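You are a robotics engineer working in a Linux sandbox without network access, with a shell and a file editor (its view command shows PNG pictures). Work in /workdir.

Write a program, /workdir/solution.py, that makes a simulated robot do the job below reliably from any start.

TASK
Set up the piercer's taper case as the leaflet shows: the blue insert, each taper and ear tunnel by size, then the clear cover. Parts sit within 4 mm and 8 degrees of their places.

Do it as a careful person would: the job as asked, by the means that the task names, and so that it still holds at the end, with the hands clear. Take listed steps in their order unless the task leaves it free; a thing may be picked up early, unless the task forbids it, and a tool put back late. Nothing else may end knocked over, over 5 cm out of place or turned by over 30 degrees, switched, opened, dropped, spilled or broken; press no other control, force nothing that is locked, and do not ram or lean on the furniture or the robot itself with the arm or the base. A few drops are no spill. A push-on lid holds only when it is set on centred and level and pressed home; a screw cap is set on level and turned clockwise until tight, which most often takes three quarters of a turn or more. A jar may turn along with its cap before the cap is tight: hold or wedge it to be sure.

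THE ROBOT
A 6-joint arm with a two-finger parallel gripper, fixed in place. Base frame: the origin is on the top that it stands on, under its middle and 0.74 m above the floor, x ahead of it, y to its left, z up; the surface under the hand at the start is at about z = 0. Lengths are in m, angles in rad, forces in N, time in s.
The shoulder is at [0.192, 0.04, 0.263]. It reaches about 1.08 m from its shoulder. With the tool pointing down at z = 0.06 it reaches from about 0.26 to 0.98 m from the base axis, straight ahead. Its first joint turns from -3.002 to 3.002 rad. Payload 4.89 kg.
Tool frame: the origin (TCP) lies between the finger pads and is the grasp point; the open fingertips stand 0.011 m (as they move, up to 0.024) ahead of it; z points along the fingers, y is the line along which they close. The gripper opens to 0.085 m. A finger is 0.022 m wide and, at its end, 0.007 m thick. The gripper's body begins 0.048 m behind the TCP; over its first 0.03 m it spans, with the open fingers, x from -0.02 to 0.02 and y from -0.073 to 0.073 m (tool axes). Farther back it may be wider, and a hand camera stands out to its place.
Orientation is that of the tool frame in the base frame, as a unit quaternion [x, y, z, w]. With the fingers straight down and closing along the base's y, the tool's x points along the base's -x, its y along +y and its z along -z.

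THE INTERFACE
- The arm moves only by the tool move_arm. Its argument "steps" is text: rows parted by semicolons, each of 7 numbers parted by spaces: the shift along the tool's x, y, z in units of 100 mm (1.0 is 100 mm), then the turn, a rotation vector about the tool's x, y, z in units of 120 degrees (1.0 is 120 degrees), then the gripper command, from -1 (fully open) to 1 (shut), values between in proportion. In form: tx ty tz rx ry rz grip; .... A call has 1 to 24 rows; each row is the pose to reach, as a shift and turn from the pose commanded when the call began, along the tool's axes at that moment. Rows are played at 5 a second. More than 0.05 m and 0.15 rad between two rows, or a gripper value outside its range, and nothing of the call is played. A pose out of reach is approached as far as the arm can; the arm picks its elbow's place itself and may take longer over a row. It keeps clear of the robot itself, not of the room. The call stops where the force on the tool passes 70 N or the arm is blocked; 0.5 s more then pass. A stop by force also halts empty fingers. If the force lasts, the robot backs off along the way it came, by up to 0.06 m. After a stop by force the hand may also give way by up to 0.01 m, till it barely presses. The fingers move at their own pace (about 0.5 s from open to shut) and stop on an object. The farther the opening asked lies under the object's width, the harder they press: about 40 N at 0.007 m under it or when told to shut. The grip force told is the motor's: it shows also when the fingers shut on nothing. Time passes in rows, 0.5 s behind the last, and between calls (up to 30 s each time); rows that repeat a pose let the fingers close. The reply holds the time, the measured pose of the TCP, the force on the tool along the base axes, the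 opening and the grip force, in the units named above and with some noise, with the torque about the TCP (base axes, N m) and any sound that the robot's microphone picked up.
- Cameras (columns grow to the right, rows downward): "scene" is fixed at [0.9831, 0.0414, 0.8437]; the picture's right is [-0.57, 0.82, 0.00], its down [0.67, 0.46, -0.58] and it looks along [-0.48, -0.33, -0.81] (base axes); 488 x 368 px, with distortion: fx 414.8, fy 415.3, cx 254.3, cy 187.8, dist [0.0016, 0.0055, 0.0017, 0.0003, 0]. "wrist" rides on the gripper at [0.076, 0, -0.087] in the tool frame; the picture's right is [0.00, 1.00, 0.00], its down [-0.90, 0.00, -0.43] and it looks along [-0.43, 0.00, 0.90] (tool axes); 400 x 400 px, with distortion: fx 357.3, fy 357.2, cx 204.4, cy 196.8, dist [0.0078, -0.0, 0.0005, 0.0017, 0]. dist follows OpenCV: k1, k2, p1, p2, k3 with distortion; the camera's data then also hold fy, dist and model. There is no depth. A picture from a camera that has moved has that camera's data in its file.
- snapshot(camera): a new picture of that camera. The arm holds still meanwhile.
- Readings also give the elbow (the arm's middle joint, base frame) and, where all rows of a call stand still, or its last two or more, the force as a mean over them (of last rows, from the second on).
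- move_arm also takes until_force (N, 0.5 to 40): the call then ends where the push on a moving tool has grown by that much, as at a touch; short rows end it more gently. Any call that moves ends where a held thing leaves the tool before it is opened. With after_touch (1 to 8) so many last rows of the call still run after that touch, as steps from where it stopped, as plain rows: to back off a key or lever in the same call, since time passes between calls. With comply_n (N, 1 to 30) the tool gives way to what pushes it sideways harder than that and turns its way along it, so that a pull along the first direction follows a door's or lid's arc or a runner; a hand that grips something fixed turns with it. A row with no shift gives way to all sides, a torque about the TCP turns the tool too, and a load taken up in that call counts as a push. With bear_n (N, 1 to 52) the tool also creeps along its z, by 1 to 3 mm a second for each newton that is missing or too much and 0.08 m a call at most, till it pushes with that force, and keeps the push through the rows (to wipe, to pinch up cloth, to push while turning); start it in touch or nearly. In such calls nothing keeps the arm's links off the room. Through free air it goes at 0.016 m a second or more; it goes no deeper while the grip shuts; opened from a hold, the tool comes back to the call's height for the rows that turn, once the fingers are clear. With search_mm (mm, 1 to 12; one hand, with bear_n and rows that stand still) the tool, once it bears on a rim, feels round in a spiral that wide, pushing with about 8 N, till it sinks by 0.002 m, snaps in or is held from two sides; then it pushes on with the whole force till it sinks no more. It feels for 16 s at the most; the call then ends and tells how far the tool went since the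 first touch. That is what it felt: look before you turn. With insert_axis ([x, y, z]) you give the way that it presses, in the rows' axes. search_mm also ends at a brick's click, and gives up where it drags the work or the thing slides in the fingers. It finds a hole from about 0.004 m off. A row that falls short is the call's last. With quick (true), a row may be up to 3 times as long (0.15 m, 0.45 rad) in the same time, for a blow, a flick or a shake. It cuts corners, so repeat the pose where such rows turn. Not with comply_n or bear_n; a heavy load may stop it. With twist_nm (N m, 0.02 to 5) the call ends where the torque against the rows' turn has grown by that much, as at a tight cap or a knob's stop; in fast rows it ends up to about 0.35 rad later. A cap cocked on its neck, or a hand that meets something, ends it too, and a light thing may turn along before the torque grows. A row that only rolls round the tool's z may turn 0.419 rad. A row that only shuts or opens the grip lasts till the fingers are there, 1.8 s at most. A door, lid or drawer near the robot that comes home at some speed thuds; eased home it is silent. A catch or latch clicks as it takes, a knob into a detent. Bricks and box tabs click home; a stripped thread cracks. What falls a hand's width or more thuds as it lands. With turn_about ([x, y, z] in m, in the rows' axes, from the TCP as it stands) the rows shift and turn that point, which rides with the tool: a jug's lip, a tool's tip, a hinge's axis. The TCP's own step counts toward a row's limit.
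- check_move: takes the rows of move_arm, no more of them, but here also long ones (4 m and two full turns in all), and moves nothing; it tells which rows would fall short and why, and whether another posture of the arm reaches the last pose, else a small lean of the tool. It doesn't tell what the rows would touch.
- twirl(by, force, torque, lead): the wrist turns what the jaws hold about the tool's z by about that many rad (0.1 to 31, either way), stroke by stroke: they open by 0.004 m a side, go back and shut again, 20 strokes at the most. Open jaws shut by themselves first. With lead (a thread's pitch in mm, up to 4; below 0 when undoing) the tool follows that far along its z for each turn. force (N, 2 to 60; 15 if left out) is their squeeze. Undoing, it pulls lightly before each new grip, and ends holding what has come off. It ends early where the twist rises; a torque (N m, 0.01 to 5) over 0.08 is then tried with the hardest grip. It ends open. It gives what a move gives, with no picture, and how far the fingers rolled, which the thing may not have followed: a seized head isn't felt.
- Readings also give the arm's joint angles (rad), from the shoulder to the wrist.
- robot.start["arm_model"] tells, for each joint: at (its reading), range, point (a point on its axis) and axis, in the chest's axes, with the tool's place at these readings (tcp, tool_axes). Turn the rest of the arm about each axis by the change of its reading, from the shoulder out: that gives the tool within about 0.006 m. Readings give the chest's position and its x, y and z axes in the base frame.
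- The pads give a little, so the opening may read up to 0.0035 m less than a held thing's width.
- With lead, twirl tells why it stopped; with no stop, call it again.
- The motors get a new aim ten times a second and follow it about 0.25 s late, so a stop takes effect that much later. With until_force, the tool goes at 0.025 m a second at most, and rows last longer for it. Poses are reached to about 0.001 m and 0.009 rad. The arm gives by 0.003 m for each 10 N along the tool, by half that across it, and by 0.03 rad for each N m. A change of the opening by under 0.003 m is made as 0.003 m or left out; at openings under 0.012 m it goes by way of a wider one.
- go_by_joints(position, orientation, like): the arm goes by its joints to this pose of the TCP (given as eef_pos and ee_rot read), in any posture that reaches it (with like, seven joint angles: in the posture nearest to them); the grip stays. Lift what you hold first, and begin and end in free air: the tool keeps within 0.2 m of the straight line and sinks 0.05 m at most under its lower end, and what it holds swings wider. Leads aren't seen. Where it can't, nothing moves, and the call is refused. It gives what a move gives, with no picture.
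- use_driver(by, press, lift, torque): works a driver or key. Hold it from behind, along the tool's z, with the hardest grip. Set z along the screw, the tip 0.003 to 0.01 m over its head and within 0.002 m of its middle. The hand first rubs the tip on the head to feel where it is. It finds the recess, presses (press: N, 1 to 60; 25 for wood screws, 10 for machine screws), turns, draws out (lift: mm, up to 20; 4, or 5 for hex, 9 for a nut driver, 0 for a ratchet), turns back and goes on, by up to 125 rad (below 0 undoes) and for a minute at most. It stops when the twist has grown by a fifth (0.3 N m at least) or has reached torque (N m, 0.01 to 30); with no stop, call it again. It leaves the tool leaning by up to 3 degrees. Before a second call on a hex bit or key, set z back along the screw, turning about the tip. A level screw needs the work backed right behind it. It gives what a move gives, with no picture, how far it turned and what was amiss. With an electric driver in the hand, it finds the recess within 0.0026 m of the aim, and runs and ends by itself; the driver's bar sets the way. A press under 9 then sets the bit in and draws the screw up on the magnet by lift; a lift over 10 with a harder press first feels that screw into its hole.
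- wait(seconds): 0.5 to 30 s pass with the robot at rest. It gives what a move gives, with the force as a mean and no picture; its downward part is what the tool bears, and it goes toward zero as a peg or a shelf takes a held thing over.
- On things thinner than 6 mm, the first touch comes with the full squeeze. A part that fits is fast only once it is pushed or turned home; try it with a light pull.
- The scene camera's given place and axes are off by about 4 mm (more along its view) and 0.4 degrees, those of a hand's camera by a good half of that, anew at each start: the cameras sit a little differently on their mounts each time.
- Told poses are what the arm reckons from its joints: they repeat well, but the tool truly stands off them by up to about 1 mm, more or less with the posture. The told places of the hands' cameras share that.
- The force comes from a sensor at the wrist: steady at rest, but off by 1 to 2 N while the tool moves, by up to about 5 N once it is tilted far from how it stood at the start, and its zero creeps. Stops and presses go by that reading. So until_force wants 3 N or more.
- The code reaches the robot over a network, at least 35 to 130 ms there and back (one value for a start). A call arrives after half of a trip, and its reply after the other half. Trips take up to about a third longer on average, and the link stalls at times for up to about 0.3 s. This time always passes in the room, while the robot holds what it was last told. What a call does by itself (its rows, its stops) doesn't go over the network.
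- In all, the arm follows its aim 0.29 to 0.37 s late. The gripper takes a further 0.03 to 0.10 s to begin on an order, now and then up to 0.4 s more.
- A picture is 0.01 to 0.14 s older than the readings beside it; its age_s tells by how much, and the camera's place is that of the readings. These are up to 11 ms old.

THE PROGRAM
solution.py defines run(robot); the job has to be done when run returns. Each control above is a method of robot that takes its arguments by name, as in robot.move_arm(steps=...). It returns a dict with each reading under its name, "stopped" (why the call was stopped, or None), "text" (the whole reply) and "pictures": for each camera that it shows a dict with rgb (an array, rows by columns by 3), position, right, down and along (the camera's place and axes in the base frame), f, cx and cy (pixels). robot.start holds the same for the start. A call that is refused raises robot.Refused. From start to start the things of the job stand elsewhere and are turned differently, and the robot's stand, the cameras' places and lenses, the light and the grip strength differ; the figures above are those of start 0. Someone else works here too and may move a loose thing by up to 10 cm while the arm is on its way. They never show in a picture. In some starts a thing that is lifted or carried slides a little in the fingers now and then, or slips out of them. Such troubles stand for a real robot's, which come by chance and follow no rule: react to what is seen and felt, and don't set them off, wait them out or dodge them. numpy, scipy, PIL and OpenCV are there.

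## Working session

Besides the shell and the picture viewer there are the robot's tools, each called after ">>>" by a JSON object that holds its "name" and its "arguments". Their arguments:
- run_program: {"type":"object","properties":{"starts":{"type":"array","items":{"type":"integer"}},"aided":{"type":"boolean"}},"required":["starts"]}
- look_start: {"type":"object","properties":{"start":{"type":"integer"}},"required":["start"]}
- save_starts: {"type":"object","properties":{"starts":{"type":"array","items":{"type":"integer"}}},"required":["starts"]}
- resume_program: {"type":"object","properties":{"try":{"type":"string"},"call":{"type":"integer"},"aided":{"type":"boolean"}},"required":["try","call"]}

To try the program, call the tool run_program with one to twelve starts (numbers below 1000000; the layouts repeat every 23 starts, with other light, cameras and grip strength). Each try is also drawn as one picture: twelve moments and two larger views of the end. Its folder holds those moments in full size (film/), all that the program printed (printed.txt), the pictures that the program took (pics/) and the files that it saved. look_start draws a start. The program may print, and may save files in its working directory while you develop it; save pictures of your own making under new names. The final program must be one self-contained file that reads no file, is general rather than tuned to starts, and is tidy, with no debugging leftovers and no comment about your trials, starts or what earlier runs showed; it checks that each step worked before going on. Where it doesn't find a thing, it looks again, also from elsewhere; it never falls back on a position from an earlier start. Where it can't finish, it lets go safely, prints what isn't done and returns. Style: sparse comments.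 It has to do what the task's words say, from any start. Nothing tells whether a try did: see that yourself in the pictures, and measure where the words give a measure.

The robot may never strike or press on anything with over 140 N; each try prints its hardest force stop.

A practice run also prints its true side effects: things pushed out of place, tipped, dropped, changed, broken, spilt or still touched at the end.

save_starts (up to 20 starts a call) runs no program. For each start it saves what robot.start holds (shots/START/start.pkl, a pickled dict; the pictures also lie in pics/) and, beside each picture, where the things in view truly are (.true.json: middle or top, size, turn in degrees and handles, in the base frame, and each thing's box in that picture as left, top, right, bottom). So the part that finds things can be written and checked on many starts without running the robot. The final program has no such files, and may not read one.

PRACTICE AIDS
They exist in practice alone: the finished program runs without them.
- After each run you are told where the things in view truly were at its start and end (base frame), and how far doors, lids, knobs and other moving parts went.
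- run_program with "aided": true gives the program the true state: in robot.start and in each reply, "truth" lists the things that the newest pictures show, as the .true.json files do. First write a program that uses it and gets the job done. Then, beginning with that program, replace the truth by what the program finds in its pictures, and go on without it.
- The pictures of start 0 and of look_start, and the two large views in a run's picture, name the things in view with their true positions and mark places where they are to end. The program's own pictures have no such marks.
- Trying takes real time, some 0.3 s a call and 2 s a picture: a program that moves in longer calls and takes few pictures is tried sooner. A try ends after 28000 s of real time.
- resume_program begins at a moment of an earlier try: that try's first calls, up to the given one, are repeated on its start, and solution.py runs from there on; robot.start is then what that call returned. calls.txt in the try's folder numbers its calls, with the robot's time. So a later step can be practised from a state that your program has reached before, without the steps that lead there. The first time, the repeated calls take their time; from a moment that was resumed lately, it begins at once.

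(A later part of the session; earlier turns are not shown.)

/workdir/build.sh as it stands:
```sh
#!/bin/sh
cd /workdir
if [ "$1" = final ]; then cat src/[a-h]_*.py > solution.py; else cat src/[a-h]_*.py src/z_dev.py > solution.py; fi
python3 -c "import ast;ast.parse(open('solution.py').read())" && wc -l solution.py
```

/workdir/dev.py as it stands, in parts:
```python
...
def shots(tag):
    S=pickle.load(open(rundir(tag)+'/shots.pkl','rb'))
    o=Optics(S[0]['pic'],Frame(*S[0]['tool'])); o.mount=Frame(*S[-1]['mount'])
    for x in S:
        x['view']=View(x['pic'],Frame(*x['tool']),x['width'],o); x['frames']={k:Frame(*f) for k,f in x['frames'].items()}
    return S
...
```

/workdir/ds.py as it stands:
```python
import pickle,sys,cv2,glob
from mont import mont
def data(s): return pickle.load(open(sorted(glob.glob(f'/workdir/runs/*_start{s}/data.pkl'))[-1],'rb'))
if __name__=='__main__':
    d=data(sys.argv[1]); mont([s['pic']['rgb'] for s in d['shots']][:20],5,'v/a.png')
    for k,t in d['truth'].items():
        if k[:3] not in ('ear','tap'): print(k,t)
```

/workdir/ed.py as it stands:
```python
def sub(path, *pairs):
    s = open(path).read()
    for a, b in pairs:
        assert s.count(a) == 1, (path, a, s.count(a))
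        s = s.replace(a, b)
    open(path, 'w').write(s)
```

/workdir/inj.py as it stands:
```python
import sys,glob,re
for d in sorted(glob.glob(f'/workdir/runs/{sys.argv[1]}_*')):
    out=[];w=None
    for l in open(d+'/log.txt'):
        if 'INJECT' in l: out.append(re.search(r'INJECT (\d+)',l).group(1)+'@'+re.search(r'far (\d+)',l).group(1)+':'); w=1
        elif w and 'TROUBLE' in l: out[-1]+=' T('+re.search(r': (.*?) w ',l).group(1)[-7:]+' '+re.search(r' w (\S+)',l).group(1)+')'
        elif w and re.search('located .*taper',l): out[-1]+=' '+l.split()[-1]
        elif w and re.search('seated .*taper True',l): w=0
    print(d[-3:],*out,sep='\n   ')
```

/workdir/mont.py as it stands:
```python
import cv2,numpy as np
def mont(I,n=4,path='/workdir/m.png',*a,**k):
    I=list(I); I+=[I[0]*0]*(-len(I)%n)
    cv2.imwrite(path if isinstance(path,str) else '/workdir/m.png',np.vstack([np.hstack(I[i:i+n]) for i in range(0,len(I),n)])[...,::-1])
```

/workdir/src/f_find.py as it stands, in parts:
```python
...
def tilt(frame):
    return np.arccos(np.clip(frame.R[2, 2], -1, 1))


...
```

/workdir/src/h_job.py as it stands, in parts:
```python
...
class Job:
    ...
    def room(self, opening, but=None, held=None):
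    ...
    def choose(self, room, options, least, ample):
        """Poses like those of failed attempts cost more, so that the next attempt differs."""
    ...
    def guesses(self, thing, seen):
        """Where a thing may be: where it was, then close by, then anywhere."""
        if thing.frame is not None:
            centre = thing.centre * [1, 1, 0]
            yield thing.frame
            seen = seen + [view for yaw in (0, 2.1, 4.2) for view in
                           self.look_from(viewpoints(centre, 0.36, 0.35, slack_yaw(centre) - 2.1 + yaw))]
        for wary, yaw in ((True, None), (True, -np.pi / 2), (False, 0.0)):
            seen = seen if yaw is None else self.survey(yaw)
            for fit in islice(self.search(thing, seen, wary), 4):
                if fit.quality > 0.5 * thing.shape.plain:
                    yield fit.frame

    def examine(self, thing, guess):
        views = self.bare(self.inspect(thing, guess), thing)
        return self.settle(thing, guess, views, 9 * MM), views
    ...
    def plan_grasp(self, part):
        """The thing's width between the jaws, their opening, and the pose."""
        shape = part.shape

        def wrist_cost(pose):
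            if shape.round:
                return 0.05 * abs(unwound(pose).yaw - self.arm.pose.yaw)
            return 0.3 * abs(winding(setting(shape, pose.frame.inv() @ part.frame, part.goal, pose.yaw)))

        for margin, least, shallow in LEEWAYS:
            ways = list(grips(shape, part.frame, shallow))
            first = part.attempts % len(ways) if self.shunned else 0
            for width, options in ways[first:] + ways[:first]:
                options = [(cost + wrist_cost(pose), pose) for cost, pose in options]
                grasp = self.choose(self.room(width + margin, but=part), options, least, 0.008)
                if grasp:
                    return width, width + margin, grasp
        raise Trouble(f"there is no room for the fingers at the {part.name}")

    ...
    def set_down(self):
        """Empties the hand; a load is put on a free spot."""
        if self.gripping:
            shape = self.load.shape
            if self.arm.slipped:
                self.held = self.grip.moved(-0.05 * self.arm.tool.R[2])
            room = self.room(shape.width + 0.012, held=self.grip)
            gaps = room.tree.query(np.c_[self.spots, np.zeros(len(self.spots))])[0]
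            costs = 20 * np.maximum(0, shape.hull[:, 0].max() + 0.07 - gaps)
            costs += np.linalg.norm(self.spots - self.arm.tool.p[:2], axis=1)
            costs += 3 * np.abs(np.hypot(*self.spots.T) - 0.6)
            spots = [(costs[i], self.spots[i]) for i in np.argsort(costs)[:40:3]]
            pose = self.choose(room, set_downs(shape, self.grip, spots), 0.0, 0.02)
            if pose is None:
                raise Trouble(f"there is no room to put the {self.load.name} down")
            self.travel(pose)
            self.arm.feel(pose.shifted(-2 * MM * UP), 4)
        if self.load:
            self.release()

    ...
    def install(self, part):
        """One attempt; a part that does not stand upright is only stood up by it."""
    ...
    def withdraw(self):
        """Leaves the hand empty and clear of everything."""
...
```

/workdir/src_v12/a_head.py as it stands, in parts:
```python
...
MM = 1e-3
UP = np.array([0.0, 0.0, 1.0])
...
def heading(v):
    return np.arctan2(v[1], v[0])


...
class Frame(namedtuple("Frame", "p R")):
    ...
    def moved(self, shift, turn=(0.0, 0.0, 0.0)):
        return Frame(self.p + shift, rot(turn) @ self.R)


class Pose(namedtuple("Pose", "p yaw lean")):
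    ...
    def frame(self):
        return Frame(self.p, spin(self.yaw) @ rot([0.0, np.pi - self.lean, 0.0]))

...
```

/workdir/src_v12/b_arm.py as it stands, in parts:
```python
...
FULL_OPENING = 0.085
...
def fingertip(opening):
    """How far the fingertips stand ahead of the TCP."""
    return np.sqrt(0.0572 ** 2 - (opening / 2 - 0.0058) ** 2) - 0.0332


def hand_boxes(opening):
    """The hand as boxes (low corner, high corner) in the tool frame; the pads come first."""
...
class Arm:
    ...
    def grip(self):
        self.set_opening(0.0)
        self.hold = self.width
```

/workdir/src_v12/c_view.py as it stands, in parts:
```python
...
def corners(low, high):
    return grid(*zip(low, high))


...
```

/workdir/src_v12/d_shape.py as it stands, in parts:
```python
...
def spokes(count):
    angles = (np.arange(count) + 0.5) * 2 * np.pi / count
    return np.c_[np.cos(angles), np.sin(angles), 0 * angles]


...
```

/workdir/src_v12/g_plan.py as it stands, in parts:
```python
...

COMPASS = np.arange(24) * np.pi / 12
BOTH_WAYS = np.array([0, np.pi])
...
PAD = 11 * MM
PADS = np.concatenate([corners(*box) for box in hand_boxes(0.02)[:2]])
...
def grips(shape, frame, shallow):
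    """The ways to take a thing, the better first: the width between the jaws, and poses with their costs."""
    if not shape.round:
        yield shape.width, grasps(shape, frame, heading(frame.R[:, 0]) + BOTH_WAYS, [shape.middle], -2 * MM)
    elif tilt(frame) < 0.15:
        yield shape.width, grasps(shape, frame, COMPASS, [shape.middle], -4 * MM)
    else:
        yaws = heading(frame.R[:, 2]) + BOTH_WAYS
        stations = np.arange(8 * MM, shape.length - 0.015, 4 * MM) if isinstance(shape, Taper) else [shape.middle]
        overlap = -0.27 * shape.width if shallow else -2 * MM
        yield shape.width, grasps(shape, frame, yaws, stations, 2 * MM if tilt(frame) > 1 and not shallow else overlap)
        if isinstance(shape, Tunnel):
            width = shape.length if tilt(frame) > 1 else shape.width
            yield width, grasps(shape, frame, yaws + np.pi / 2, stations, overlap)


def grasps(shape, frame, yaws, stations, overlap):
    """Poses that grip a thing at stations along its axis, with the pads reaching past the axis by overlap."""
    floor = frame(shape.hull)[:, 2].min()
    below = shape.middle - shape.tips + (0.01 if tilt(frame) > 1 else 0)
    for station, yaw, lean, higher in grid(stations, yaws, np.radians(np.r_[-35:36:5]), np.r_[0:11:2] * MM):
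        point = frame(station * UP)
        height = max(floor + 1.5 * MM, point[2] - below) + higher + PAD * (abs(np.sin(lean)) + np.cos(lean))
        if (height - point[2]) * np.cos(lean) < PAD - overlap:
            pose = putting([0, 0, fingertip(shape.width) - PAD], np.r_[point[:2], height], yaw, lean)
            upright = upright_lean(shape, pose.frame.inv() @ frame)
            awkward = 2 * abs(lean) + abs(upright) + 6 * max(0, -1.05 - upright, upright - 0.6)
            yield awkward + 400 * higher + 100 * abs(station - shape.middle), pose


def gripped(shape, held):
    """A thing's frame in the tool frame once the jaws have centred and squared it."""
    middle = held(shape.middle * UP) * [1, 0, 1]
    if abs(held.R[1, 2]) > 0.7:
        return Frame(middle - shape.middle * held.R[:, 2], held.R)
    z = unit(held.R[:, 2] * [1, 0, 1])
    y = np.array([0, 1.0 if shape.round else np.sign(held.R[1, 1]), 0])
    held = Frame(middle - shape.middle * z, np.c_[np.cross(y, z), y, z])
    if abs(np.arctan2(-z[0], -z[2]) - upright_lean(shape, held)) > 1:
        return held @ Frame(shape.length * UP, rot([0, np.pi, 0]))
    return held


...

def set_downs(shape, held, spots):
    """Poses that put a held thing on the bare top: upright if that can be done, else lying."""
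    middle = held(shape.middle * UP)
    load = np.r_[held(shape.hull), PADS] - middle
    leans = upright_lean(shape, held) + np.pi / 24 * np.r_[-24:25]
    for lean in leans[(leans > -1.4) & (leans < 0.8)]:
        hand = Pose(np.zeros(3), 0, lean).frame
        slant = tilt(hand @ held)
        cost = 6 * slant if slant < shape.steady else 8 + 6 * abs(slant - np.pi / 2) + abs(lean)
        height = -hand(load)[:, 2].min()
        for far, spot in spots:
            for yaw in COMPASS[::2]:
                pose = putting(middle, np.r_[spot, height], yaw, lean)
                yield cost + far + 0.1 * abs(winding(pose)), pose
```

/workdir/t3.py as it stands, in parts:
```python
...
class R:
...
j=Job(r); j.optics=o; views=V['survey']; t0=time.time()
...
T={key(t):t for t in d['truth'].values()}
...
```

```bash
cd /workdir && python3 inj.py 049; grep -n -E "INJECT|TROUBLE|TRUTH|located|STOP|chose|settle" runs/049_start222/log.txt | cut -c1-180 | sed -n 18,130p
```

```text
219
   10@52: T(slipped 6.4) 90 0
   12@91: T(slipped 7.6) 0
   14@71: T(slipped 9.2) 0
   16@263: T(slipped 0.0) 0
   18@246: T(slipped 13.6) 0
   20@199: T(slipped 13.6) 0
220
   10@22: T(slipped 0.0) 104 0
   12@24: T(slipped 11.5) 0
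   14@100: T(slipped 0.0) 0
   16@54: T(slipped 0.0) 77 0
   18@311: T(slipped 13.2) 0
   20@245: T(slipped 13.7) 0
221
   10@83: T(slipped 0.0) 24 0
   12@77: T(slipped 0.0) 90 0
   14@98: T(slipped 0.0) 90 0
   16@266: T(slipped 12.1) T(slipped 0.0) 90 0
   18@45: T(slipped 0.0) 96 0
   20@40: T(slipped 0.0) 99 T(slipped 0.0) 99 T(slipped 12.1) 0 90 0
222
   10@293: T(slipped 0.0) 113 90 0
   12@39: T(slipped 0.0) 90 T(the way 19.3) 90 T(the way 19.3) 90 T(the way 19.3) 0
   14@316: T(slipped 0.0) 0
   16@44: T(slipped 0.0) 91 0
   18@292: T(slipped 0.0) 90 T(slipped 19.9) T(slipped 17.1) 90 0
   20@57: T(slipped 0.0) T(t found 85.1) 90 T(the way 19.3) 90 T(the way 19.3) 90 T(the way 18.5) 90 T(the way 19.3) 0
223
   10@46: T(slipped 7.2) 90 T(slipped 0.0) 90 90 0
   12@38: T(slipped 0.0) 90 0
   14@83: T(slipped 0.0) 90 0
   16@43: T(slipped 0.0) 96 0
   18@317: T(slipped 13.3) 0
   20@37: T(slipped 13.7) 0
224
   10@187: T(slipped 5.9) 0 T(slipped 7.0) 0
   12@50: T(slipped 8.6) 0
   14@30: T(slipped 9.7) 0
   16@52: T(slipped 0.0) 90 T(gripped 26.9) 90 T(gripped 14.0) 90 T(slipped 8.6) 0
   18@90: T(slipped 11.7) 0
   20@66: T(slipped 14.4) 0 T(slipped 13.3) 0
63:[108]   chose (931.4,-188.6,47.5) yaw -150 lean 0 gap 8.9
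67:[114]   chose (596.8,-251.2,45.8) yaw -88 lean 0 gap 34.8
69:[117]   INJECT 10 mm taper far 293 [ 883.2 -189.1   77.1]
70:[119]   TROUBLE in place : the load slipped w 0.0 at [ 864.8 -188.6   76.8]
74:[127]   settle 10 mm taper q -1.00 None
75:[133]   settle 10 mm taper q 0.76 (868.6,-155.8,15.1) tilt 112 err [-0.4  0.2  0.1] true tilt 113
76:[133]  located 10 mm taper (868.6,-155.8,15.1) tilt 112 err [-0.4  0.2  0.1] true tilt 113
79:[135]   chose (868.3,-154.6,31.6) yaw -76 lean 0 gap 8.3
82:[141]  chose (755.6,-97.5,26.2) yaw -30 lean -22 gap 13.3
85:[157]  TRUTH 10 mm taper moved [0.752, -0.095, 0.011] -> [0.75, -0.098, 0.006] tilt 90
89:[164]   settle 10 mm taper q 0.81 (749.4,-96.8,5.6) tilt 91 err [-0.6  1.2 -0.4] true tilt 90
90:[170]   settle 10 mm taper q 0.80 (749.5,-97.0,5.5) tilt 91 err [-0.5  1.  -0.5] true tilt 90
91:[170]  located 10 mm taper (749.5,-97.0,5.5) tilt 91 err [-0.5  1.  -0.5] true tilt 90
94:[172]   chose (757.7,-101.8,27.2) yaw -31 lean 5 gap 15.8
97:[178]  chose (770.7,-81.5,28.2) yaw 60 lean -79 gap 3.9
100:[187]  TRUTH 10 mm taper moved [0.761, -0.101, 0.043] -> [0.762, -0.098, 0.035] tilt 0
104:[194]   settle 10 mm taper q 0.62 (761.6,-97.3,34.6) tilt 0 err [-0.4  0.7 -0.4] true tilt 0
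105:[194]  located 10 mm taper (761.6,-97.3,34.6) tilt 0 err [-0.4  0.7 -0.4] true tilt 0
108:[196]   chose (761.6,-97.3,41.5) yaw -120 lean 0 gap 20.0
112:[202]   chose (596.8,-250.6,44.8) yaw -88 lean 0 gap 33.9
121:[219]   TRUTH 10 mm taper moved [0.598, -0.25, 0.048] -> [0.597, -0.252, 0.039] tilt 0
127:[232]   settle 12 mm taper q 0.66 (872.0,-243.1,42.0) tilt 0 err [-1.   0.9  0. ] true tilt 0
128:[232]  located 12 mm taper (872.0,-243.1,42.0) tilt 0 err [-1.   0.9  0. ] true tilt 0
131:[234]   chose (872.0,-243.1,47.5) yaw -180 lean 0 gap 31.8
135:[240]   chose (595.7,-217.9,45.7) yaw -88 lean 0 gap 14.1
137:[250]   INJECT 12 mm taper far 39 [ 634.9 -222.5   77. ]
138:[252]   TROUBLE in place : the load slipped w 0.0 at [ 615.7 -219.5   76.8]
142:[260]   settle 12 mm taper q 0.16 (611.1,-217.4,40.1) tilt 0 err [-14.9  -8.4  29.1] true tilt 90
143:[266]   settle 12 mm taper q 0.74 (625.5,-207.9,11.0) tilt 90 err [-0.5  1.1  0. ] true tilt 90
144:[266]  located 12 mm taper (625.5,-207.9,11.0) tilt 90 err [-0.5  1.1  0. ] true tilt 90
147:[268]   chose nothing
148:[268]   chose nothing
149:[268]   chose nothing
150:[268]   chose (626.5,-220.4,32.6) yaw -85 lean 35 gap -2.9
153:[273]   TROUBLE in pick : something is in the way w 19.3 at [ 626.8 -220.6   44.9]
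155:[280]   settle 12 mm taper q 0.75 (625.4,-208.0,11.2) tilt 90 err [-0.6  1.   0.2] true tilt 90
156:[286]   settle 12 mm taper q 0.75 (625.3,-208.0,11.3) tilt 91 err [-0.7  1.   0.3] true tilt 90
157:[286]  located 12 mm taper (625.3,-208.0,11.3) tilt 91 err [-0.7  1.   0.3] true tilt 90
160:[288]   chose nothing
161:[288]   chose nothing
162:[288]   chose nothing
163:[288]   chose (625.1,-205.6,33.3) yaw -85 lean 30 gap -2.8
166:[293]   TROUBLE in pick : something is in the way w 19.3 at [ 625.5 -204.6   45.3]
168:[300]   settle 12 mm taper q 0.70 (625.5,-208.0,11.0) tilt 90 err [-0.5  1.   0. ] true tilt 90
169:[306]   settle 12 mm taper q 0.72 (625.3,-208.1,11.0) tilt 90 err [-0.7  0.9  0. ] true tilt 90
170:[306]  located 12 mm taper (625.3,-208.1,11.0) tilt 90 err [-0.7  0.9  0. ] true tilt 90
173:[308]   chose nothing
174:[308]   chose nothing
175:[308]   chose nothing
176:[308]   chose (624.2,-193.7,32.8) yaw -85 lean 30 gap -1.7
179:[313]   TROUBLE in pick : something is in the way w 19.3 at [ 624.2 -194.1   45.3]
181:[320]   settle 14 mm taper q 0.65 (984.1,-250.0,43.4) tilt 0 err [ 0.1  1.  -0.6] true tilt 0
182:[320]  located 14 mm taper (984.1,-250.0,43.4) tilt 0 err [ 0.1  1.  -0.6] true tilt 0
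185:[322]   chose (980.9,-250.9,49.5) yaw 15 lean 15 gap 8.3
189:[328]   chose (594.2,-181.1,47.9) yaw -88 lean 15 gap 35.4
191:[336]   INJECT 14 mm taper far 316 [ 885.2 -306.8   78.4]
192:[338]   TROUBLE in place : the load slipped w 0.0 at [ 867.4 -298.3   79.2]
196:[346]   settle 14 mm taper q -1.00 None
197:[352]   settle 14 mm taper q 0.63 (887.3,-311.2,37.4) tilt 0 err [ 0.3  0.8 -0.6] true tilt 0
198:[352]  located 14 mm taper (887.3,-311.2,37.4) tilt 0 err [ 0.3  0.8 -0.6] true tilt 0
201:[354]   chose (887.3,-311.2,41.5) yaw -45 lean 0 gap 9.2
205:[360]   chose (594.3,-184.5,45.9) yaw -63 lean 0 gap 35.1
219:[395]   settle 16 mm taper q 0.71 (987.6,-192.1,44.8) tilt 0 err [-0.4  0.9 -0.2] true tilt 0
220:[395]  located 16 mm taper (987.6,-192.1,44.8) tilt 0 err [-0.4  0.9 -0.2] true tilt 0
223:[397]   chose (985.4,-192.1,49.0) yaw 0 lean 10 gap 28.6
227:[403]   chose (592.7,-147.2,47.0) yaw -88 lean 10 gap 18.7
229:[418]   INJECT 16 mm taper far 44 [ 636.8 -153.3   77.9]
230:[419]   TRUTH 12 mm taper moved [0.626, -0.209, 0.011] -> [0.626, -0.22, 0.01] tilt 96
231:[420]   TROUBLE in place : the load slipped w 0.0 at [ 617.5 -151.4   77.9]
235:[428]   settle 16 mm taper q -1.00 None
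236:[434]   settle 16 mm taper q 0.77 (648.3,-209.0,14.9) tilt 91 err [-0.7  1.  -0.1] true tilt 91
237:[434]  located 16 mm taper (648.3,-209.0,14.9) tilt 91 err [-0.7  1.  -0.1] true tilt 91
240:[436]   chose (654.2,-215.1,34.8) yaw 134 lean 35 gap 0.0
243:[442]  chose (747.7,-181.3,48.8) yaw -120 lean -56 gap 36.4
249:[461]   settle 16 mm taper q 0.73 (759.1,-160.2,38.8) tilt 0 err [-0.9  0.8 -0.2] true tilt 0
250:[461]  located 16 mm taper (759.1,-160.2,38.8) tilt 0 err [-0.9  0.8 -0.2] true tilt 0
253:[463]   chose (759.1,-160.2,41.4) yaw 45 lean 0 gap 31.1
257:[469]   chose (592.8,-149.5,46.0) yaw -88 lean -0 gap 15.9
271:[499]   settle 18 mm taper q 0.67 (928.2,-246.6,46.2) tilt 0 err [-0.8  0.4 -0.8] true tilt 0
272:[499]  located 18 mm taper (928.2,-246.6,46.2) tilt 0 err [-0.8  0.4 -0.8] true tilt 0
275:[501]   chose (928.2,-246.6,47.4) yaw 0 lean 0 gap 37.2
279:[507]   chose (591.4,-112.6,45.8) yaw -88 lean -0 gap 16.3
281:[511]   INJECT 18 mm taper far 292 [ 866.3 -210.4   76.7]
282:[513]   TROUBLE in place : the load slipped w 0.0 at [ 851.1 -200.7   77. ]
286:[521]   settle 18 mm taper q -1.00 None
287:[527]   settle 18 mm taper q 0.77 (888.8,-233.0,16.0) tilt 90 err [-0.2  1.  -0. ] true tilt 90
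288:[527]  located 18 mm taper (888.8,-233.0,16.0) tilt 90 err [-0.2  1.  -0. ] true tilt 90
291:[529]   chose (882.0,-226.1,36.9) yaw 135 lean -25 gap 0.0
293:[535]   TRUTH rack moved [0.93, -0.218, 0.009] -> [0.933, -0.218, 0.009] tilt 0
295:[535]  chose (753.3,-216.1,31.8) yaw -30 lean -25 gap 19.2
297:[536]  TRUTH rack moved [0.933, -0.218, 0.009] -> [0.932, -0.229, 0.023] tilt 10
298:[536]  TROUBLE in set_down : the load slipped w 19.9 at [ 882.3 -226.7   63.9]
299:[536] chose (756.1,-153.3,31.8) yaw -60 lean -25 gap 19.2
301:[537] TRUTH rack moved [0.932, -0.229, 0.023] -> [0.928, -0.232, 0.043] tilt 20
302:[538] TRUTH rack moved [0.928, -0.232, 0.043] -> [0.913, -0.236, 0.009] tilt 0
303:[538] TROUBLE in set_down : the load slipped w 17.1 at [ 882.5 -227.2  117.6]
304:[538] chose (753.3,-256.1,31.8) yaw -30 lean -25 gap 19.2
310:[555]   settle 18 mm taper q 0.73 (746.6,-255.6,9.4) tilt 91 err [-0.4  0.4 -0.6] true tilt 90
311:[561]   settle 18 mm taper q 0.71 (746.6,-255.7,9.7) tilt 90 err [-0.4  0.3 -0.3] true tilt 90
312:[561]  located 18 mm taper (746.6,-255.7,9.7) tilt 90 err [-0.4  0.3 -0.3] true tilt 90
315:[563]   chose (754.7,-261.2,28.7) yaw -34 lean 30 gap 15.9
318:[569]  chose (750.5,-216.5,30.5) yaw -120 lean -60 gap 18.6
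324:[585]   settle 20 mm taper q 0.49 (842.5,-124.8,41.6) tilt 0 err [-0.5  1.2 -0.4] true tilt 0
325:[585]  located 20 mm taper (842.5,-124.8,41.6) tilt 0 err [-0.5  1.2 -0.4] true tilt 0
328:[587]   chose (842.5,-124.8,41.3) yaw 45 lean 0 gap 25.7
332:[593]   chose (589.8,-75.5,45.2) yaw -88 lean -0 gap 34.8
334:[602]   INJECT 20 mm taper far 57 [645.6 -86.8  76.1]
335:[604]   TROUBLE in place : the load slipped w 0.0 at [624.8 -82.   76. ]
339:[612]   settle 20 mm taper q 0.04 (616.8,-73.7,45.7) tilt 0 err [-42.2  82.3  30.7] true tilt 91
342:[679]  TROUBLE in locate : the 20 mm taper was not found w 85.1 at [749.3  79.3 323.3]
344:[685]   settle 12 mm taper q 0.30 (623.5,-211.7,10.9) tilt 90 err [-2.5  8.3 -0.1] true tilt 90
345:[691]   settle 12 mm taper q 0.71 (625.6,-219.5,10.9) tilt 90 err [-0.4  0.5 -0.1] true tilt 90
346:[691]  located 12 mm taper (625.6,-219.5,10.9) tilt 90 err [-0.4  0.5 -0.1] true tilt 90
```

```bash
cd /workdir && grep -n -E "INJECT|TROUBLE|TRUTH case|located .*taper|STOP" runs/049_start224/log.txt | cut -c1-180
```

```text
29:[47]  located 20 mm taper (857.3,-131.9,47.6) tilt 0 err [ 0.3 -0.9 -0.4] true tilt 0
60:[106]  located 10 mm taper (923.4,-178.6,40.6) tilt 0 err [ 0.4 -0.6 -0.4] true tilt 0
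69:[116]   INJECT 10 mm taper far 187 [ 900.5 -172.4   80. ]
70:[118]   TROUBLE in place : the load slipped w 5.9 at [ 889.6 -169.4   87.1]
78:[142]  located 10 mm taper (604.9,-60.4,34.6) tilt 0 err [ 0.9 -0.4 -0.4] true tilt 0
87:[161]   TROUBLE in place : the load slipped w 7.0 at [ 671.6 -159.6   76.1]
97:[183]  located 10 mm taper (589.6,-61.4,34.6) tilt 0 err [ 0.6 -0.4 -0.4] true tilt 0
119:[221]  located 12 mm taper (845.0,-197.6,42.0) tilt 0 err [ 0.  -0.6  0. ] true tilt 0
128:[236]   INJECT 12 mm taper far 50 [ 731.4 -204.5   76.7]
129:[238]   TROUBLE in place : the load slipped w 8.6 at [ 721.3 -215.8   77.4]
137:[257]  located 12 mm taper (600.7,-56.4,36.0) tilt 0 err [ 0.7 -0.4  0.1] true tilt 0
159:[300]  located 14 mm taper (939.6,-257.7,43.4) tilt 0 err [ 0.6 -0.7 -0.6] true tilt 0
168:[324]   INJECT 14 mm taper far 30 [ 667.6 -206.9   77.7]
169:[326]   TRUTH case moved [0.644, -0.211, 0.007] -> [0.643, -0.223, 0.007] tilt 0
173:[326]   TROUBLE in place : the load slipped w 9.7 at [ 665.9 -224.7   79.5]
182:[344]  located 14 mm taper (601.2,-54.2,37.4) tilt 0 err [ 0.2 -0.2 -0.6] true tilt 0
212:[435]  located 16 mm taper (970.7,-208.6,44.8) tilt 0 err [ 0.7 -0.6 -0.2] true tilt 0
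221:[459]   INJECT 16 mm taper far 52 [ 661.2 -204.    87.6]
222:[461]   TROUBLE in place : the load slipped w 0.0 at [ 642.1 -207.6   85.5]
228:[475]  located 16 mm taper (609.1,-170.9,12.9) tilt 90 err [ 0.1 -0.9 -0.1] true tilt 90
233:[483]   TRUTH case moved [0.643, -0.223, 0.007] -> [0.642, -0.226, 0.007] tilt 0
240:[485]   TROUBLE in pick : the 16 mm taper was not gripped w 26.9 at [ 617.6 -172.3  154.1]
244:[497]  located 16 mm taper (608.6,-172.9,12.9) tilt 89 err [ 0.6 -0.9 -0.1] true tilt 90
255:[507]   TROUBLE in pick : the 16 mm taper was not gripped w 14.0 at [ 612.5 -173.3  150.1]
259:[519]  located 16 mm taper (611.2,-174.2,13.2) tilt 89 err [ 0.2 -0.2  0.2] true tilt 90
264:[527]   TRUTH case moved [0.642, -0.226, 0.007] -> [0.643, -0.232, 0.007] tilt 0
273:[528]  TROUBLE in set_down : the load slipped w 8.6 at [ 583.2 -170.3   63.4]
282:[545]  located 18 mm taper (892.3,-227.5,46.2) tilt 0 err [ 0.3 -0.5 -0.8] true tilt 0
291:[564]   INJECT 18 mm taper far 90 [ 650.6 -168.1   75.9]
292:[566]   TRUTH case moved [0.643, -0.232, 0.007] -> [0.642, -0.238, 0.007] tilt 0
297:[566]   TROUBLE in place : the load slipped w 11.7 at [ 642.7 -176.9   78.3]
306:[581]  located 18 mm taper (647.5,-75.7,40.2) tilt 0 err [ 0.5 -0.7 -0.8] true tilt 0
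344:[799]  located 20 mm taper (857.3,-131.9,47.6) tilt 0 err [ 0.3 -0.9 -0.4] true tilt 0
353:[823]   INJECT 20 mm taper far 66 [ 563.3 -183.5   76.3]
354:[825]   TRUTH case moved [0.642, -0.238, 0.007] -> [0.642, -0.248, 0.007] tilt 0
360:[825]   TROUBLE in place : the load slipped w 14.4 at [ 561.7 -201.8   77.8]
369:[842]  located 20 mm taper (641.3,-94.1,43.3) tilt 0 err [ 0.3 -1.1  1.3] true tilt 0
386:[928]   TROUBLE in place : the load slipped w 13.3 at [629.6 -76.6  76.3]
394:[942]  located 20 mm taper (647.7,-84.4,41.6) tilt 0 err [ 0.7 -0.4 -0.4] true tilt 0
417:[989]  located 16 mm taper (601.5,-63.9,38.8) tilt 0 err [ 0.5 -0.9 -0.2] true tilt 0
```

```bash
cd /workdir && cat mkresume.py; grep -n "PADS\|grasps(" src/*.py
```

```text
# usage: mkresume.py runtag snapshotcall bodyfile ; resume at call snapshotcall-1 (a move)
import sys,pickle,glob,base64,subprocess,numpy as np
tag,call,body=sys.argv[1],int(sys.argv[2]),open(sys.argv[3]).read()
from dev import shots,rundir
X=shots(tag); x=[x for x in X if x['call']==call][0]
st=pickle.load(open('/workdir/shots/0/start.pkl','rb'))
L=lambda f:[np.asarray(a).tolist() for a in f]
x0=[y for y in X if y.get('spots') is not None]; x0=(x0 or X)[0]; feet=L([x0['frames']['rack'].inv()(x0['frames'][f'{10+2*i} mm taper'].p) for i in range(6)]) if 'rack' in x0['frames'] else []
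state=dict(feet=feet,frames={k:L(f) for k,f in x['frames'].items()},mount=L(x['mount']),casts=L(X[0]['view'].optics.casts[:12]),load=x['load'],held=x['held'] and L(x['held']),
  placed=x.get('placed',[]),opening=x.get('opening',x['width']-.008 if x['load'] else x['width']),spots=L(x['spots']) if x.get('spots') is not None else None,model=st['arm_model'],pic={k:np.asarray(st['pictures']['wrist'][k]).tolist() for k in ('position','right','down','along')})
subprocess.run(['./build.sh'])
open('solution.py','a').write(f'''
_STATE = {state!r}
def _resumed(robot):
    F = lambda f: Frame(*map(np.array, f)); s = _STATE
    robot.start = dict(robot.start, arm_model=s['model'], pictures=dict(wrist=s['pic'])); _S['calls'] = {call-1}
    j = Job(robot); j.optics.mount = F(s['mount']); j.optics.casts = s['casts']; j.arm.opening = s['opening']; j.spots = np.array(s['spots'])
    for t in j.things:
        t.frame = F(s['frames'][t.name]) if t.name in s['frames'] else None; t.placed = t.name in s['placed']
        if t.name == s["load"]: j.load, j.held, j.grip, j.arm.hold = t, F(s["held"]), F(s["held"]), j.arm.width
    T = {{t.name: t for t in j.things}}; a = j.arm
    if j.rack.frame is not None: j.rack.shape.add_cups(np.array(s['feet']))
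    j.take_stock = lambda: None
    if j.insert.placed: j.case.shape = LinedCase()
''' + ''.join('    '+l+'\n' for l in body.split('\n')))
print('resume',rundir(tag).split('/')[-1],'at',call-1)
src/g_plan.py:11:PADS = np.concatenate([corners(*box) for box in hand_boxes(0.02)[:2]])
src/g_plan.py:146:        yield shape.width, grasps(shape, frame, heading(frame.R[:, 0]) + BOTH_WAYS, [shape.middle], -2 * MM)
src/g_plan.py:148:        yield shape.width, grasps(shape, frame, COMPASS, [shape.middle], -4 * MM)
src/g_plan.py:153:        yield shape.width, grasps(shape, frame, yaws, stations, 2 * MM if tilt(frame) > 1 and not shallow else overlap)
src/g_plan.py:156:            yield width, grasps(shape, frame, yaws + np.pi / 2, stations, overlap)
src/g_plan.py:159:def grasps(shape, frame, yaws, stations, overlap):
src/g_plan.py:198:    load = np.r_[held(shape.hull), PADS] - middle
```

```bash
cd /workdir && cp -r src src_v13 && python3 - <<'E'
from ed import sub
sub('src/g_plan.py',
('PADS = np.concatenate([corners(*box) for box in hand_boxes(0.02)[:2]])\n',''),
('''    """The ways to take a thing, the better first: the width between the jaws, and poses with their costs."""
    if not shape.round:
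        yield shape.width, grasps(shape, frame, heading(frame.R[:, 0]) + BOTH_WAYS, [shape.middle], -2 * MM)
    elif tilt(frame) < 0.15:
        yield shape.width, grasps(shape, frame, COMPASS, [shape.middle], -4 * MM)
    else:
        yaws = heading(frame.R[:, 2]) + BOTH_WAYS
        stations = np.arange(8 * MM, shape.length - 0.015, 4 * MM) if isinstance(shape, Taper) else [shape.middle]
        overlap = -0.27 * shape.width if shallow else -2 * MM
        yield shape.width, grasps(shape, frame, yaws, stations, 2 * MM if tilt(frame) > 1 and not shallow else overlap)
        if isinstance(shape, Tunnel):
            width = shape.length if tilt(frame) > 1 else shape.width
            yield width, grasps(shape, frame, yaws + np.pi / 2, stations, overlap)


def grasps(shape, frame, yaws, stations, overlap):
''','''    """The ways to take a thing, the better first."""
    if not shape.round:
        yield Grip(shape.width, heading(frame.R[:, 0]) + BOTH_WAYS, [shape.middle], -2 * MM)
    elif tilt(frame) < 0.15:
        yield Grip(shape.width, COMPASS, [shape.middle], -4 * MM)
    else:
        yaws, lying = heading(frame.R[:, 2]) + BOTH_WAYS, tilt(frame) > 1
        stations = np.arange(8 * MM, shape.length - 0.015, 4 * MM) if isinstance(shape, Taper) else [shape.middle]
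        overlap = -0.27 * shape.width if shallow else -2 * MM
        yield Grip(shape.width, yaws, stations, 2 * MM if lying and not shallow else overlap)
        if isinstance(shape, Tunnel):
            yield Grip(shape.length if lying else shape.width, yaws + np.pi / 2, stations, overlap)
        elif shallow and abs(frame.R[2, 2]) < 0.15 and shape.length < FULL_OPENING - 6 * MM:
            yield Grip(shape.length, yaws + np.pi / 2, [shape.length / 2], 3 * MM)


def grasps(shape, frame, width, yaws, stations, overlap):
'''),
('fingertip(shape.width) - PAD','fingertip(width) - PAD'),
('''    middle = held(shape.middle * UP) * [1, 0, 1]
    if abs(held.R[1, 2]) > 0.7:
        return Frame(middle - shape.middle * held.R[:, 2], held.R)
''','''    if abs(held.R[1, 2]) > 0.7:
        return held.moved(held(shape.length / 2 * UP) * [0, -1, 0])
    middle = held(shape.middle * UP) * [1, 0, 1]
'''),
('def set_downs(shape, held, spots):','def set_downs(shape, held, width, spots):'),
('np.r_[held(shape.hull), PADS] - middle','np.concatenate([held(shape.hull), *(corners(*pad) for pad in hand_boxes(width)[:2])]) - middle'),
('COMPASS = ','Grip = namedtuple("Grip", "width yaws stations overlap")\nCOMPASS = '))
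sub('src/h_job.py',
('''            for width, options in ways[first:] + ways[:first]:
                options = [(cost + wrist_cost(pose), pose) for cost, pose in options]
                grasp = self.choose(self.room(width + margin, but=part), options, least, 0.008)
                if grasp:
                    return width, width + margin, grasp
''','''            for grip in ways[first:] + ways[:first]:
                options = [(cost + wrist_cost(pose), pose) for cost, pose in grasps(shape, part.frame, *grip)]
                grasp = self.choose(self.room(grip.width + margin, but=part), options, least, 0.008)
                if grasp:
                    return grip.width, grip.width + margin, grasp
'''),
('room = self.room(shape.width + 0.012, held=self.grip)','room = self.room(max(shape.width, self.arm.width) + 0.012, held=self.grip)'),
('set_downs(shape, self.grip, spots)','set_downs(shape, self.grip, self.arm.width, spots)'),
('''                if fit.quality > 0.5 * thing.shape.plain:
                    yield fit.frame
''','''                if fit.quality > 0.5 * thing.shape.plain:
                    yield fit.frame
        if thing is self.tapers[-1] and thing.frame is not None:  # among other things, steel shows only close up
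            yield from (thing.frame.moved(0.08 * out) for out in spokes(6))
'''))
E
awk 'length>120' src/[a-h]_*.py
cat > body.py <<'E'
for n in ('12 mm taper','12 mm taper','12 mm taper','20 mm taper','20 mm taper','20 mm taper'):
    p=T[n]
    if p.placed: continue
    p.attempts+=1; j.chosen=[]
    try: j.set_down(); j.install(p); j.shunned=[]
    except Trouble as e: print(n,e); j.shunned+=j.chosen
j.withdraw()
E
grep -n -E "^\[68[0-9]\]" runs/049_start222/log.txt | head; python3 mkresume.py 049_start222 681 body.py
```

```text
344:[685]   settle 12 mm taper q 0.30 (623.5,-211.7,10.9) tilt 90 err [-2.5  8.3 -0.1] true tilt 90
1768 solution.py
resume 049_start222 at 680
```

>>> {"name": "resume_program", "arguments": {"try": "049_start222", "call": 680, "aided": true}}

```text
start 222: the program ran to its end; ended at 1778 s after 129 calls; force stops 0; side effects: none; picture: runs/050_start222/film.png
truly, at the start (base frame, m): taper case middle [0.616, -0.164, 0.007], turned 92.0 degrees; taper insert middle [0.646, -0.329, 0.008], turned 0.0 degrees; taper middle [0.932, -0.189, 0.041], turned 177.0 degrees; ear tunnel middle [0.509, -0.282, 0.008], turned 40.0 degrees; taper middle [0.873, -0.244, 0.042], turned 177.0 degrees; ear tunnel middle [0.497, -0.163, 0.01], turned -23.0 degrees; taper middle [0.984, -0.251, 0.044], turned 177.0 degrees; taper middle [0.988, -0.193, 0.045], turned 177.0 degrees; taper middle [0.929, -0.247, 0.047], turned 177.0 degrees; ear tunnel middle [0.473, -0.211, 0.014], turned -58.0 degrees; taper middle [0.843, -0.126, 0.042], turned 117.0 degrees; ear tunnel middle [0.41, -0.146, 0.012], turned 113.0 degrees; case cover middle [0.443, -0.464, 0.058], turned 93.0 degrees; drip board middle [0.412, -0.206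, 0.003], turned -174.0 degrees
truly, at the end (base frame, m): taper case middle [0.611, -0.162, 0.007], turned 93.0 degrees; taper insert middle [0.589, -0.163, 0.012], turned 93.0 degrees; taper middle [0.594, -0.252, 0.039], turned -54.0 degrees; ear tunnel middle [0.509, -0.282, 0.008], turned 40.0 degrees; taper middle [0.621, -0.221, 0.011], turned -170.0 degrees; ear tunnel middle [0.497, -0.163, 0.01], turned -23.0 degrees; taper middle [0.591, -0.186, 0.042], turned 139.0 degrees; ear tunnel middle [0.31, -0.299, 0.008], turned 54.0 degrees; taper middle [0.589, -0.15, 0.043], turned 86.0 degrees; ear tunnel middle [0.385, -0.255, 0.014], turned -93.0 degrees; taper middle [0.761, -0.201, 0.041], turned -64.0 degrees; ear tunnel middle [0.473, -0.211, 0.014], turned -58.0 degrees; taper middle [0.585, -0.077, 0.046], turned 39.0 degrees; case cover middle [0.443, -0.464, 0.058], turned 93.0 degrees; drip board middle [0.412, -0.206, 0.003], turned -174.0 degrees
12 mm taper something is in the way
12 mm taper something is in the way
12 mm taper something is in the way
```

```bash
cd /workdir && cut -c1-190 runs/050_start222/log.txt | head -70; cat > t56.py <<'E'
from dev import *
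S=shots('050_start222')
ims=[x['pic']['rgb'] for x in S[3:7]]
cv2.imwrite('m.png',cv2.cvtColor(np.hstack(ims),cv2.COLOR_RGB2BGR))
E
python3 t56.py
```

```text
[680] install 12 mm taper t=1450.8 cpu=1
[686]   settle 12 mm taper q 0.32 (623.4,-211.7,10.9) tilt 90 err [-2.6  8.3 -0.1] true tilt 90
[692]   settle 12 mm taper q 0.70 (625.6,-219.4,10.9) tilt 90 err [-0.4  0.6 -0.1] true tilt 90
[692]  located 12 mm taper (625.6,-219.4,10.9) tilt 90 err [-0.4  0.6 -0.1] true tilt 90
[694]  track cover True q 0.52 (443.5,-462.8,58.0) yaw 93.3 tilt 0.0 err [0.5 1.2 0. ] true yaw 93.0 tilt 0
[694]  pick 12 mm taper t=1484.6 cpu=14
[694]   chose nothing
[694]   chose nothing
[694]   chose nothing
[694]   chose nothing
[694]   chose (626.1,-222.0,36.8) yaw -80 lean 25 gap -3.0
[697]   track 12 mm taper True q 0.37 (625.8,-219.4,10.9) tilt 90 err [-0.2  0.6 -0.1] true tilt 90
[699]   feel 6 off [ 0.2 -0.3  8.7] mrad [-1.7 -3.4 -2.4] F [1.9, 0.5, -1.0] T [-0.17, 0.24, -0.12]
[699]   TROUBLE in pick : something is in the way w 19.3 at [ 626.5 -222.2   45.5]
[699] install 12 mm taper t=1508.7 cpu=27
[706]   settle 12 mm taper q 0.69 (625.7,-219.4,10.6) tilt 90 err [-0.3  0.6 -0.4] true tilt 90
[712]   settle 12 mm taper q 0.68 (625.7,-219.6,10.8) tilt 90 err [-0.3  0.4 -0.2] true tilt 90
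[712]  located 12 mm taper (625.7,-219.6,10.8) tilt 90 err [-0.3  0.4 -0.2] true tilt 90
[714]  track cover True q 0.54 (443.5,-462.8,58.0) yaw 93.4 tilt 0.0 err [0.5 1.2 0. ] true yaw 93.0 tilt 0
[714]  pick 12 mm taper t=1548.4 cpu=40
[714]   chose nothing
[714]   chose nothing
[714]   chose nothing
[714]   chose nothing
[714]   chose (628.8,-235.9,32.5) yaw 101 lean -35 gap -2.9
[717]   track 12 mm taper True q 0.64 (625.8,-219.4,10.8) tilt 90 err [-0.2  0.6 -0.2] true tilt 90
[719]   feel 6 off [-0.5 -0.4 12.2] mrad [-2.3  6.2 -3.3] F [2.7, 0.8, -1.6] T [-0.3, 0.26, -0.23]
[719]   TROUBLE in pick : something is in the way w 19.3 at [ 628.4 -236.1   44.7]
[719] install 12 mm taper t=1569.8 cpu=50
[727]   settle 12 mm taper q 0.67 (625.5,-219.6,10.5) tilt 89 err [-0.5  0.4 -0.5] true tilt 90
[733]   settle 12 mm taper q 0.67 (625.5,-219.5,10.7) tilt 90 err [-0.5  0.5 -0.3] true tilt 90
[733]  located 12 mm taper (625.5,-219.5,10.7) tilt 90 err [-0.5  0.5 -0.3] true tilt 90
[735]  track cover True q 0.47 (442.8,-462.7,58.0) yaw 93.5 tilt 0.0 err [-0.2  1.3  0. ] true yaw 93.0 tilt 0
[735]  pick 12 mm taper t=1609.0 cpu=62
[735]   chose nothing
[735]   chose nothing
[735]   chose nothing
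[735]   chose nothing
[735]   chose nothing
[735]   chose (625.9,-222.0,36.5) yaw -80 lean 25 gap -2.8
[738]   track 12 mm taper True q 0.40 (625.9,-219.6,10.7) tilt 90 err [-0.1  0.4 -0.3] true tilt 90
[740]   feel 6 off [0.1 0.  9. ] mrad [ 3.6 -2.8  1.1] F [1.4, 0.6, -0.9] T [-0.16, 0.15, -0.09]
[740]   TROUBLE in pick : something is in the way w 18.5 at [ 626.4 -222.1   45.5]
[740] install 20 mm taper t=1631.6 cpu=73
[747]   settle 20 mm taper q 0.06 (616.6,-77.4,45.7) tilt 0 err [-42.4  78.6  30.7] true tilt 91
[753]   settle 20 mm taper q 0.66 (658.1,-155.6,14.4) tilt 90 err [-0.9  0.4 -0.6] true tilt 91
[753]  located 20 mm taper (658.1,-155.6,14.4) tilt 90 err [-0.9  0.4 -0.6] true tilt 91
[755]  track cover True q 0.53 (443.6,-462.8,58.0) yaw 93.4 tilt 0.0 err [0.6 1.2 0. ] true yaw 93.0 tilt 0
[755]  pick 20 mm taper t=1674.0 cpu=91
[755]   chose (659.7,-161.1,32.0) yaw 107 lean 35 gap 0.2
[758]   track 20 mm taper True q 0.62 (657.6,-154.2,14.4) tilt 90 err [-1.4  1.8 -0.6] true tilt 91
[761]   TRUTH case moved [0.615, -0.162, 0.007] -> [0.611, -0.163, 0.007] tilt 0
[761]   TRUTH insert moved [0.594, -0.163, 0.012] -> [0.59, -0.164, 0.012] tilt 0
[761]   TRUTH 10 mm taper moved [0.598, -0.251, 0.039] -> [0.594, -0.252, 0.039] tilt 0
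[761]   TRUTH 12 mm taper moved [0.626, -0.22, 0.011] -> [0.621, -0.222, 0.011] tilt 90
[761]   TRUTH 14 mm taper moved [0.595, -0.185, 0.042] -> [0.591, -0.186, 0.042] tilt 0
[761]   TRUTH 16 mm taper moved [0.594, -0.149, 0.043] -> [0.59, -0.15, 0.043] tilt 0
[761]   opening 0.0 -> 18.8 31.5
[761]  chose (771.0,-80.9,48.9) yaw 60 lean -55 gap 36.7
[761]  way (15, 'level 35')
[770]  feel 4 off [-0.3  0.2  2.2] mrad [ 0.7 -7.7  5.4] F [3.6, 3.1, 0.2] T [-0.23, 0.33, -0.28]
[771]  TRUTH 20 mm taper moved [0.762, -0.098, 0.043] -> [0.76, -0.1, 0.042] tilt 0
[771]  opening 24.8 -> 25.2 0.0
[772]  released
[772] install 20 mm taper t=1711.9 cpu=92
[778]   settle 20 mm taper q 0.56 (760.0,-99.5,41.6) tilt 0 err [-0.   0.5 -0.4] true tilt 0
[778]  located 20 mm taper (760.0,-99.5,41.6) tilt 0 err [-0.   0.5 -0.4] true tilt 0
[780]  track cover True q 0.56 (442.9,-462.6,58.0) yaw 93.4 tilt 0.0 err [-0.1  1.4  0. ] true yaw 93.0 tilt 0
[780]  pick 20 mm taper t=1727.3 cpu=93
[780]   chose (760.0,-99.5,41.3) yaw -120 lean 0 gap 31.3
```

View /workdir/m.png

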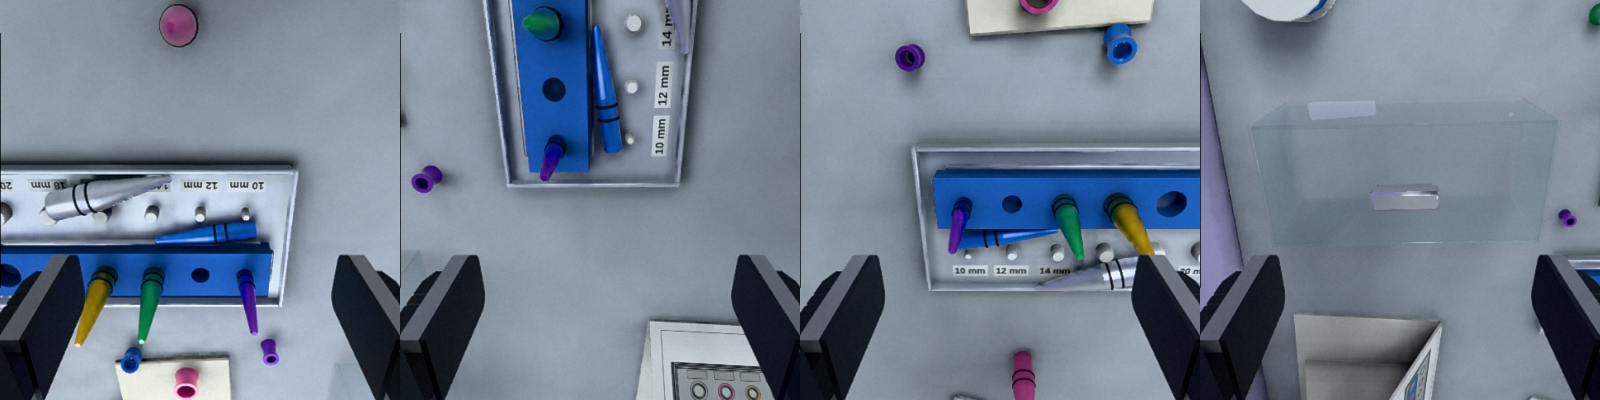

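```bash
cd /workdir && cp src_v13/g_plan.py src_v13/h_job.py src/ && python3 - <<'E'
from ed import sub
sub('src/h_job.py',
('''                if fit.quality > 0.5 * thing.shape.plain:
                    yield fit.frame
''','''                if fit.quality > 0.5 * thing.shape.plain:
                    yield fit.frame
        if thing is self.tapers[-1] and thing.frame is not None:  # among other things, steel shows only close up
            yield from (thing.frame.moved(0.08 * out) for out in spokes(6))
'''))
E
awk 'length>120' src/[a-h]_*.py; ./build.sh; cp -r src src_v14
```

```text
1767 solution.py
```

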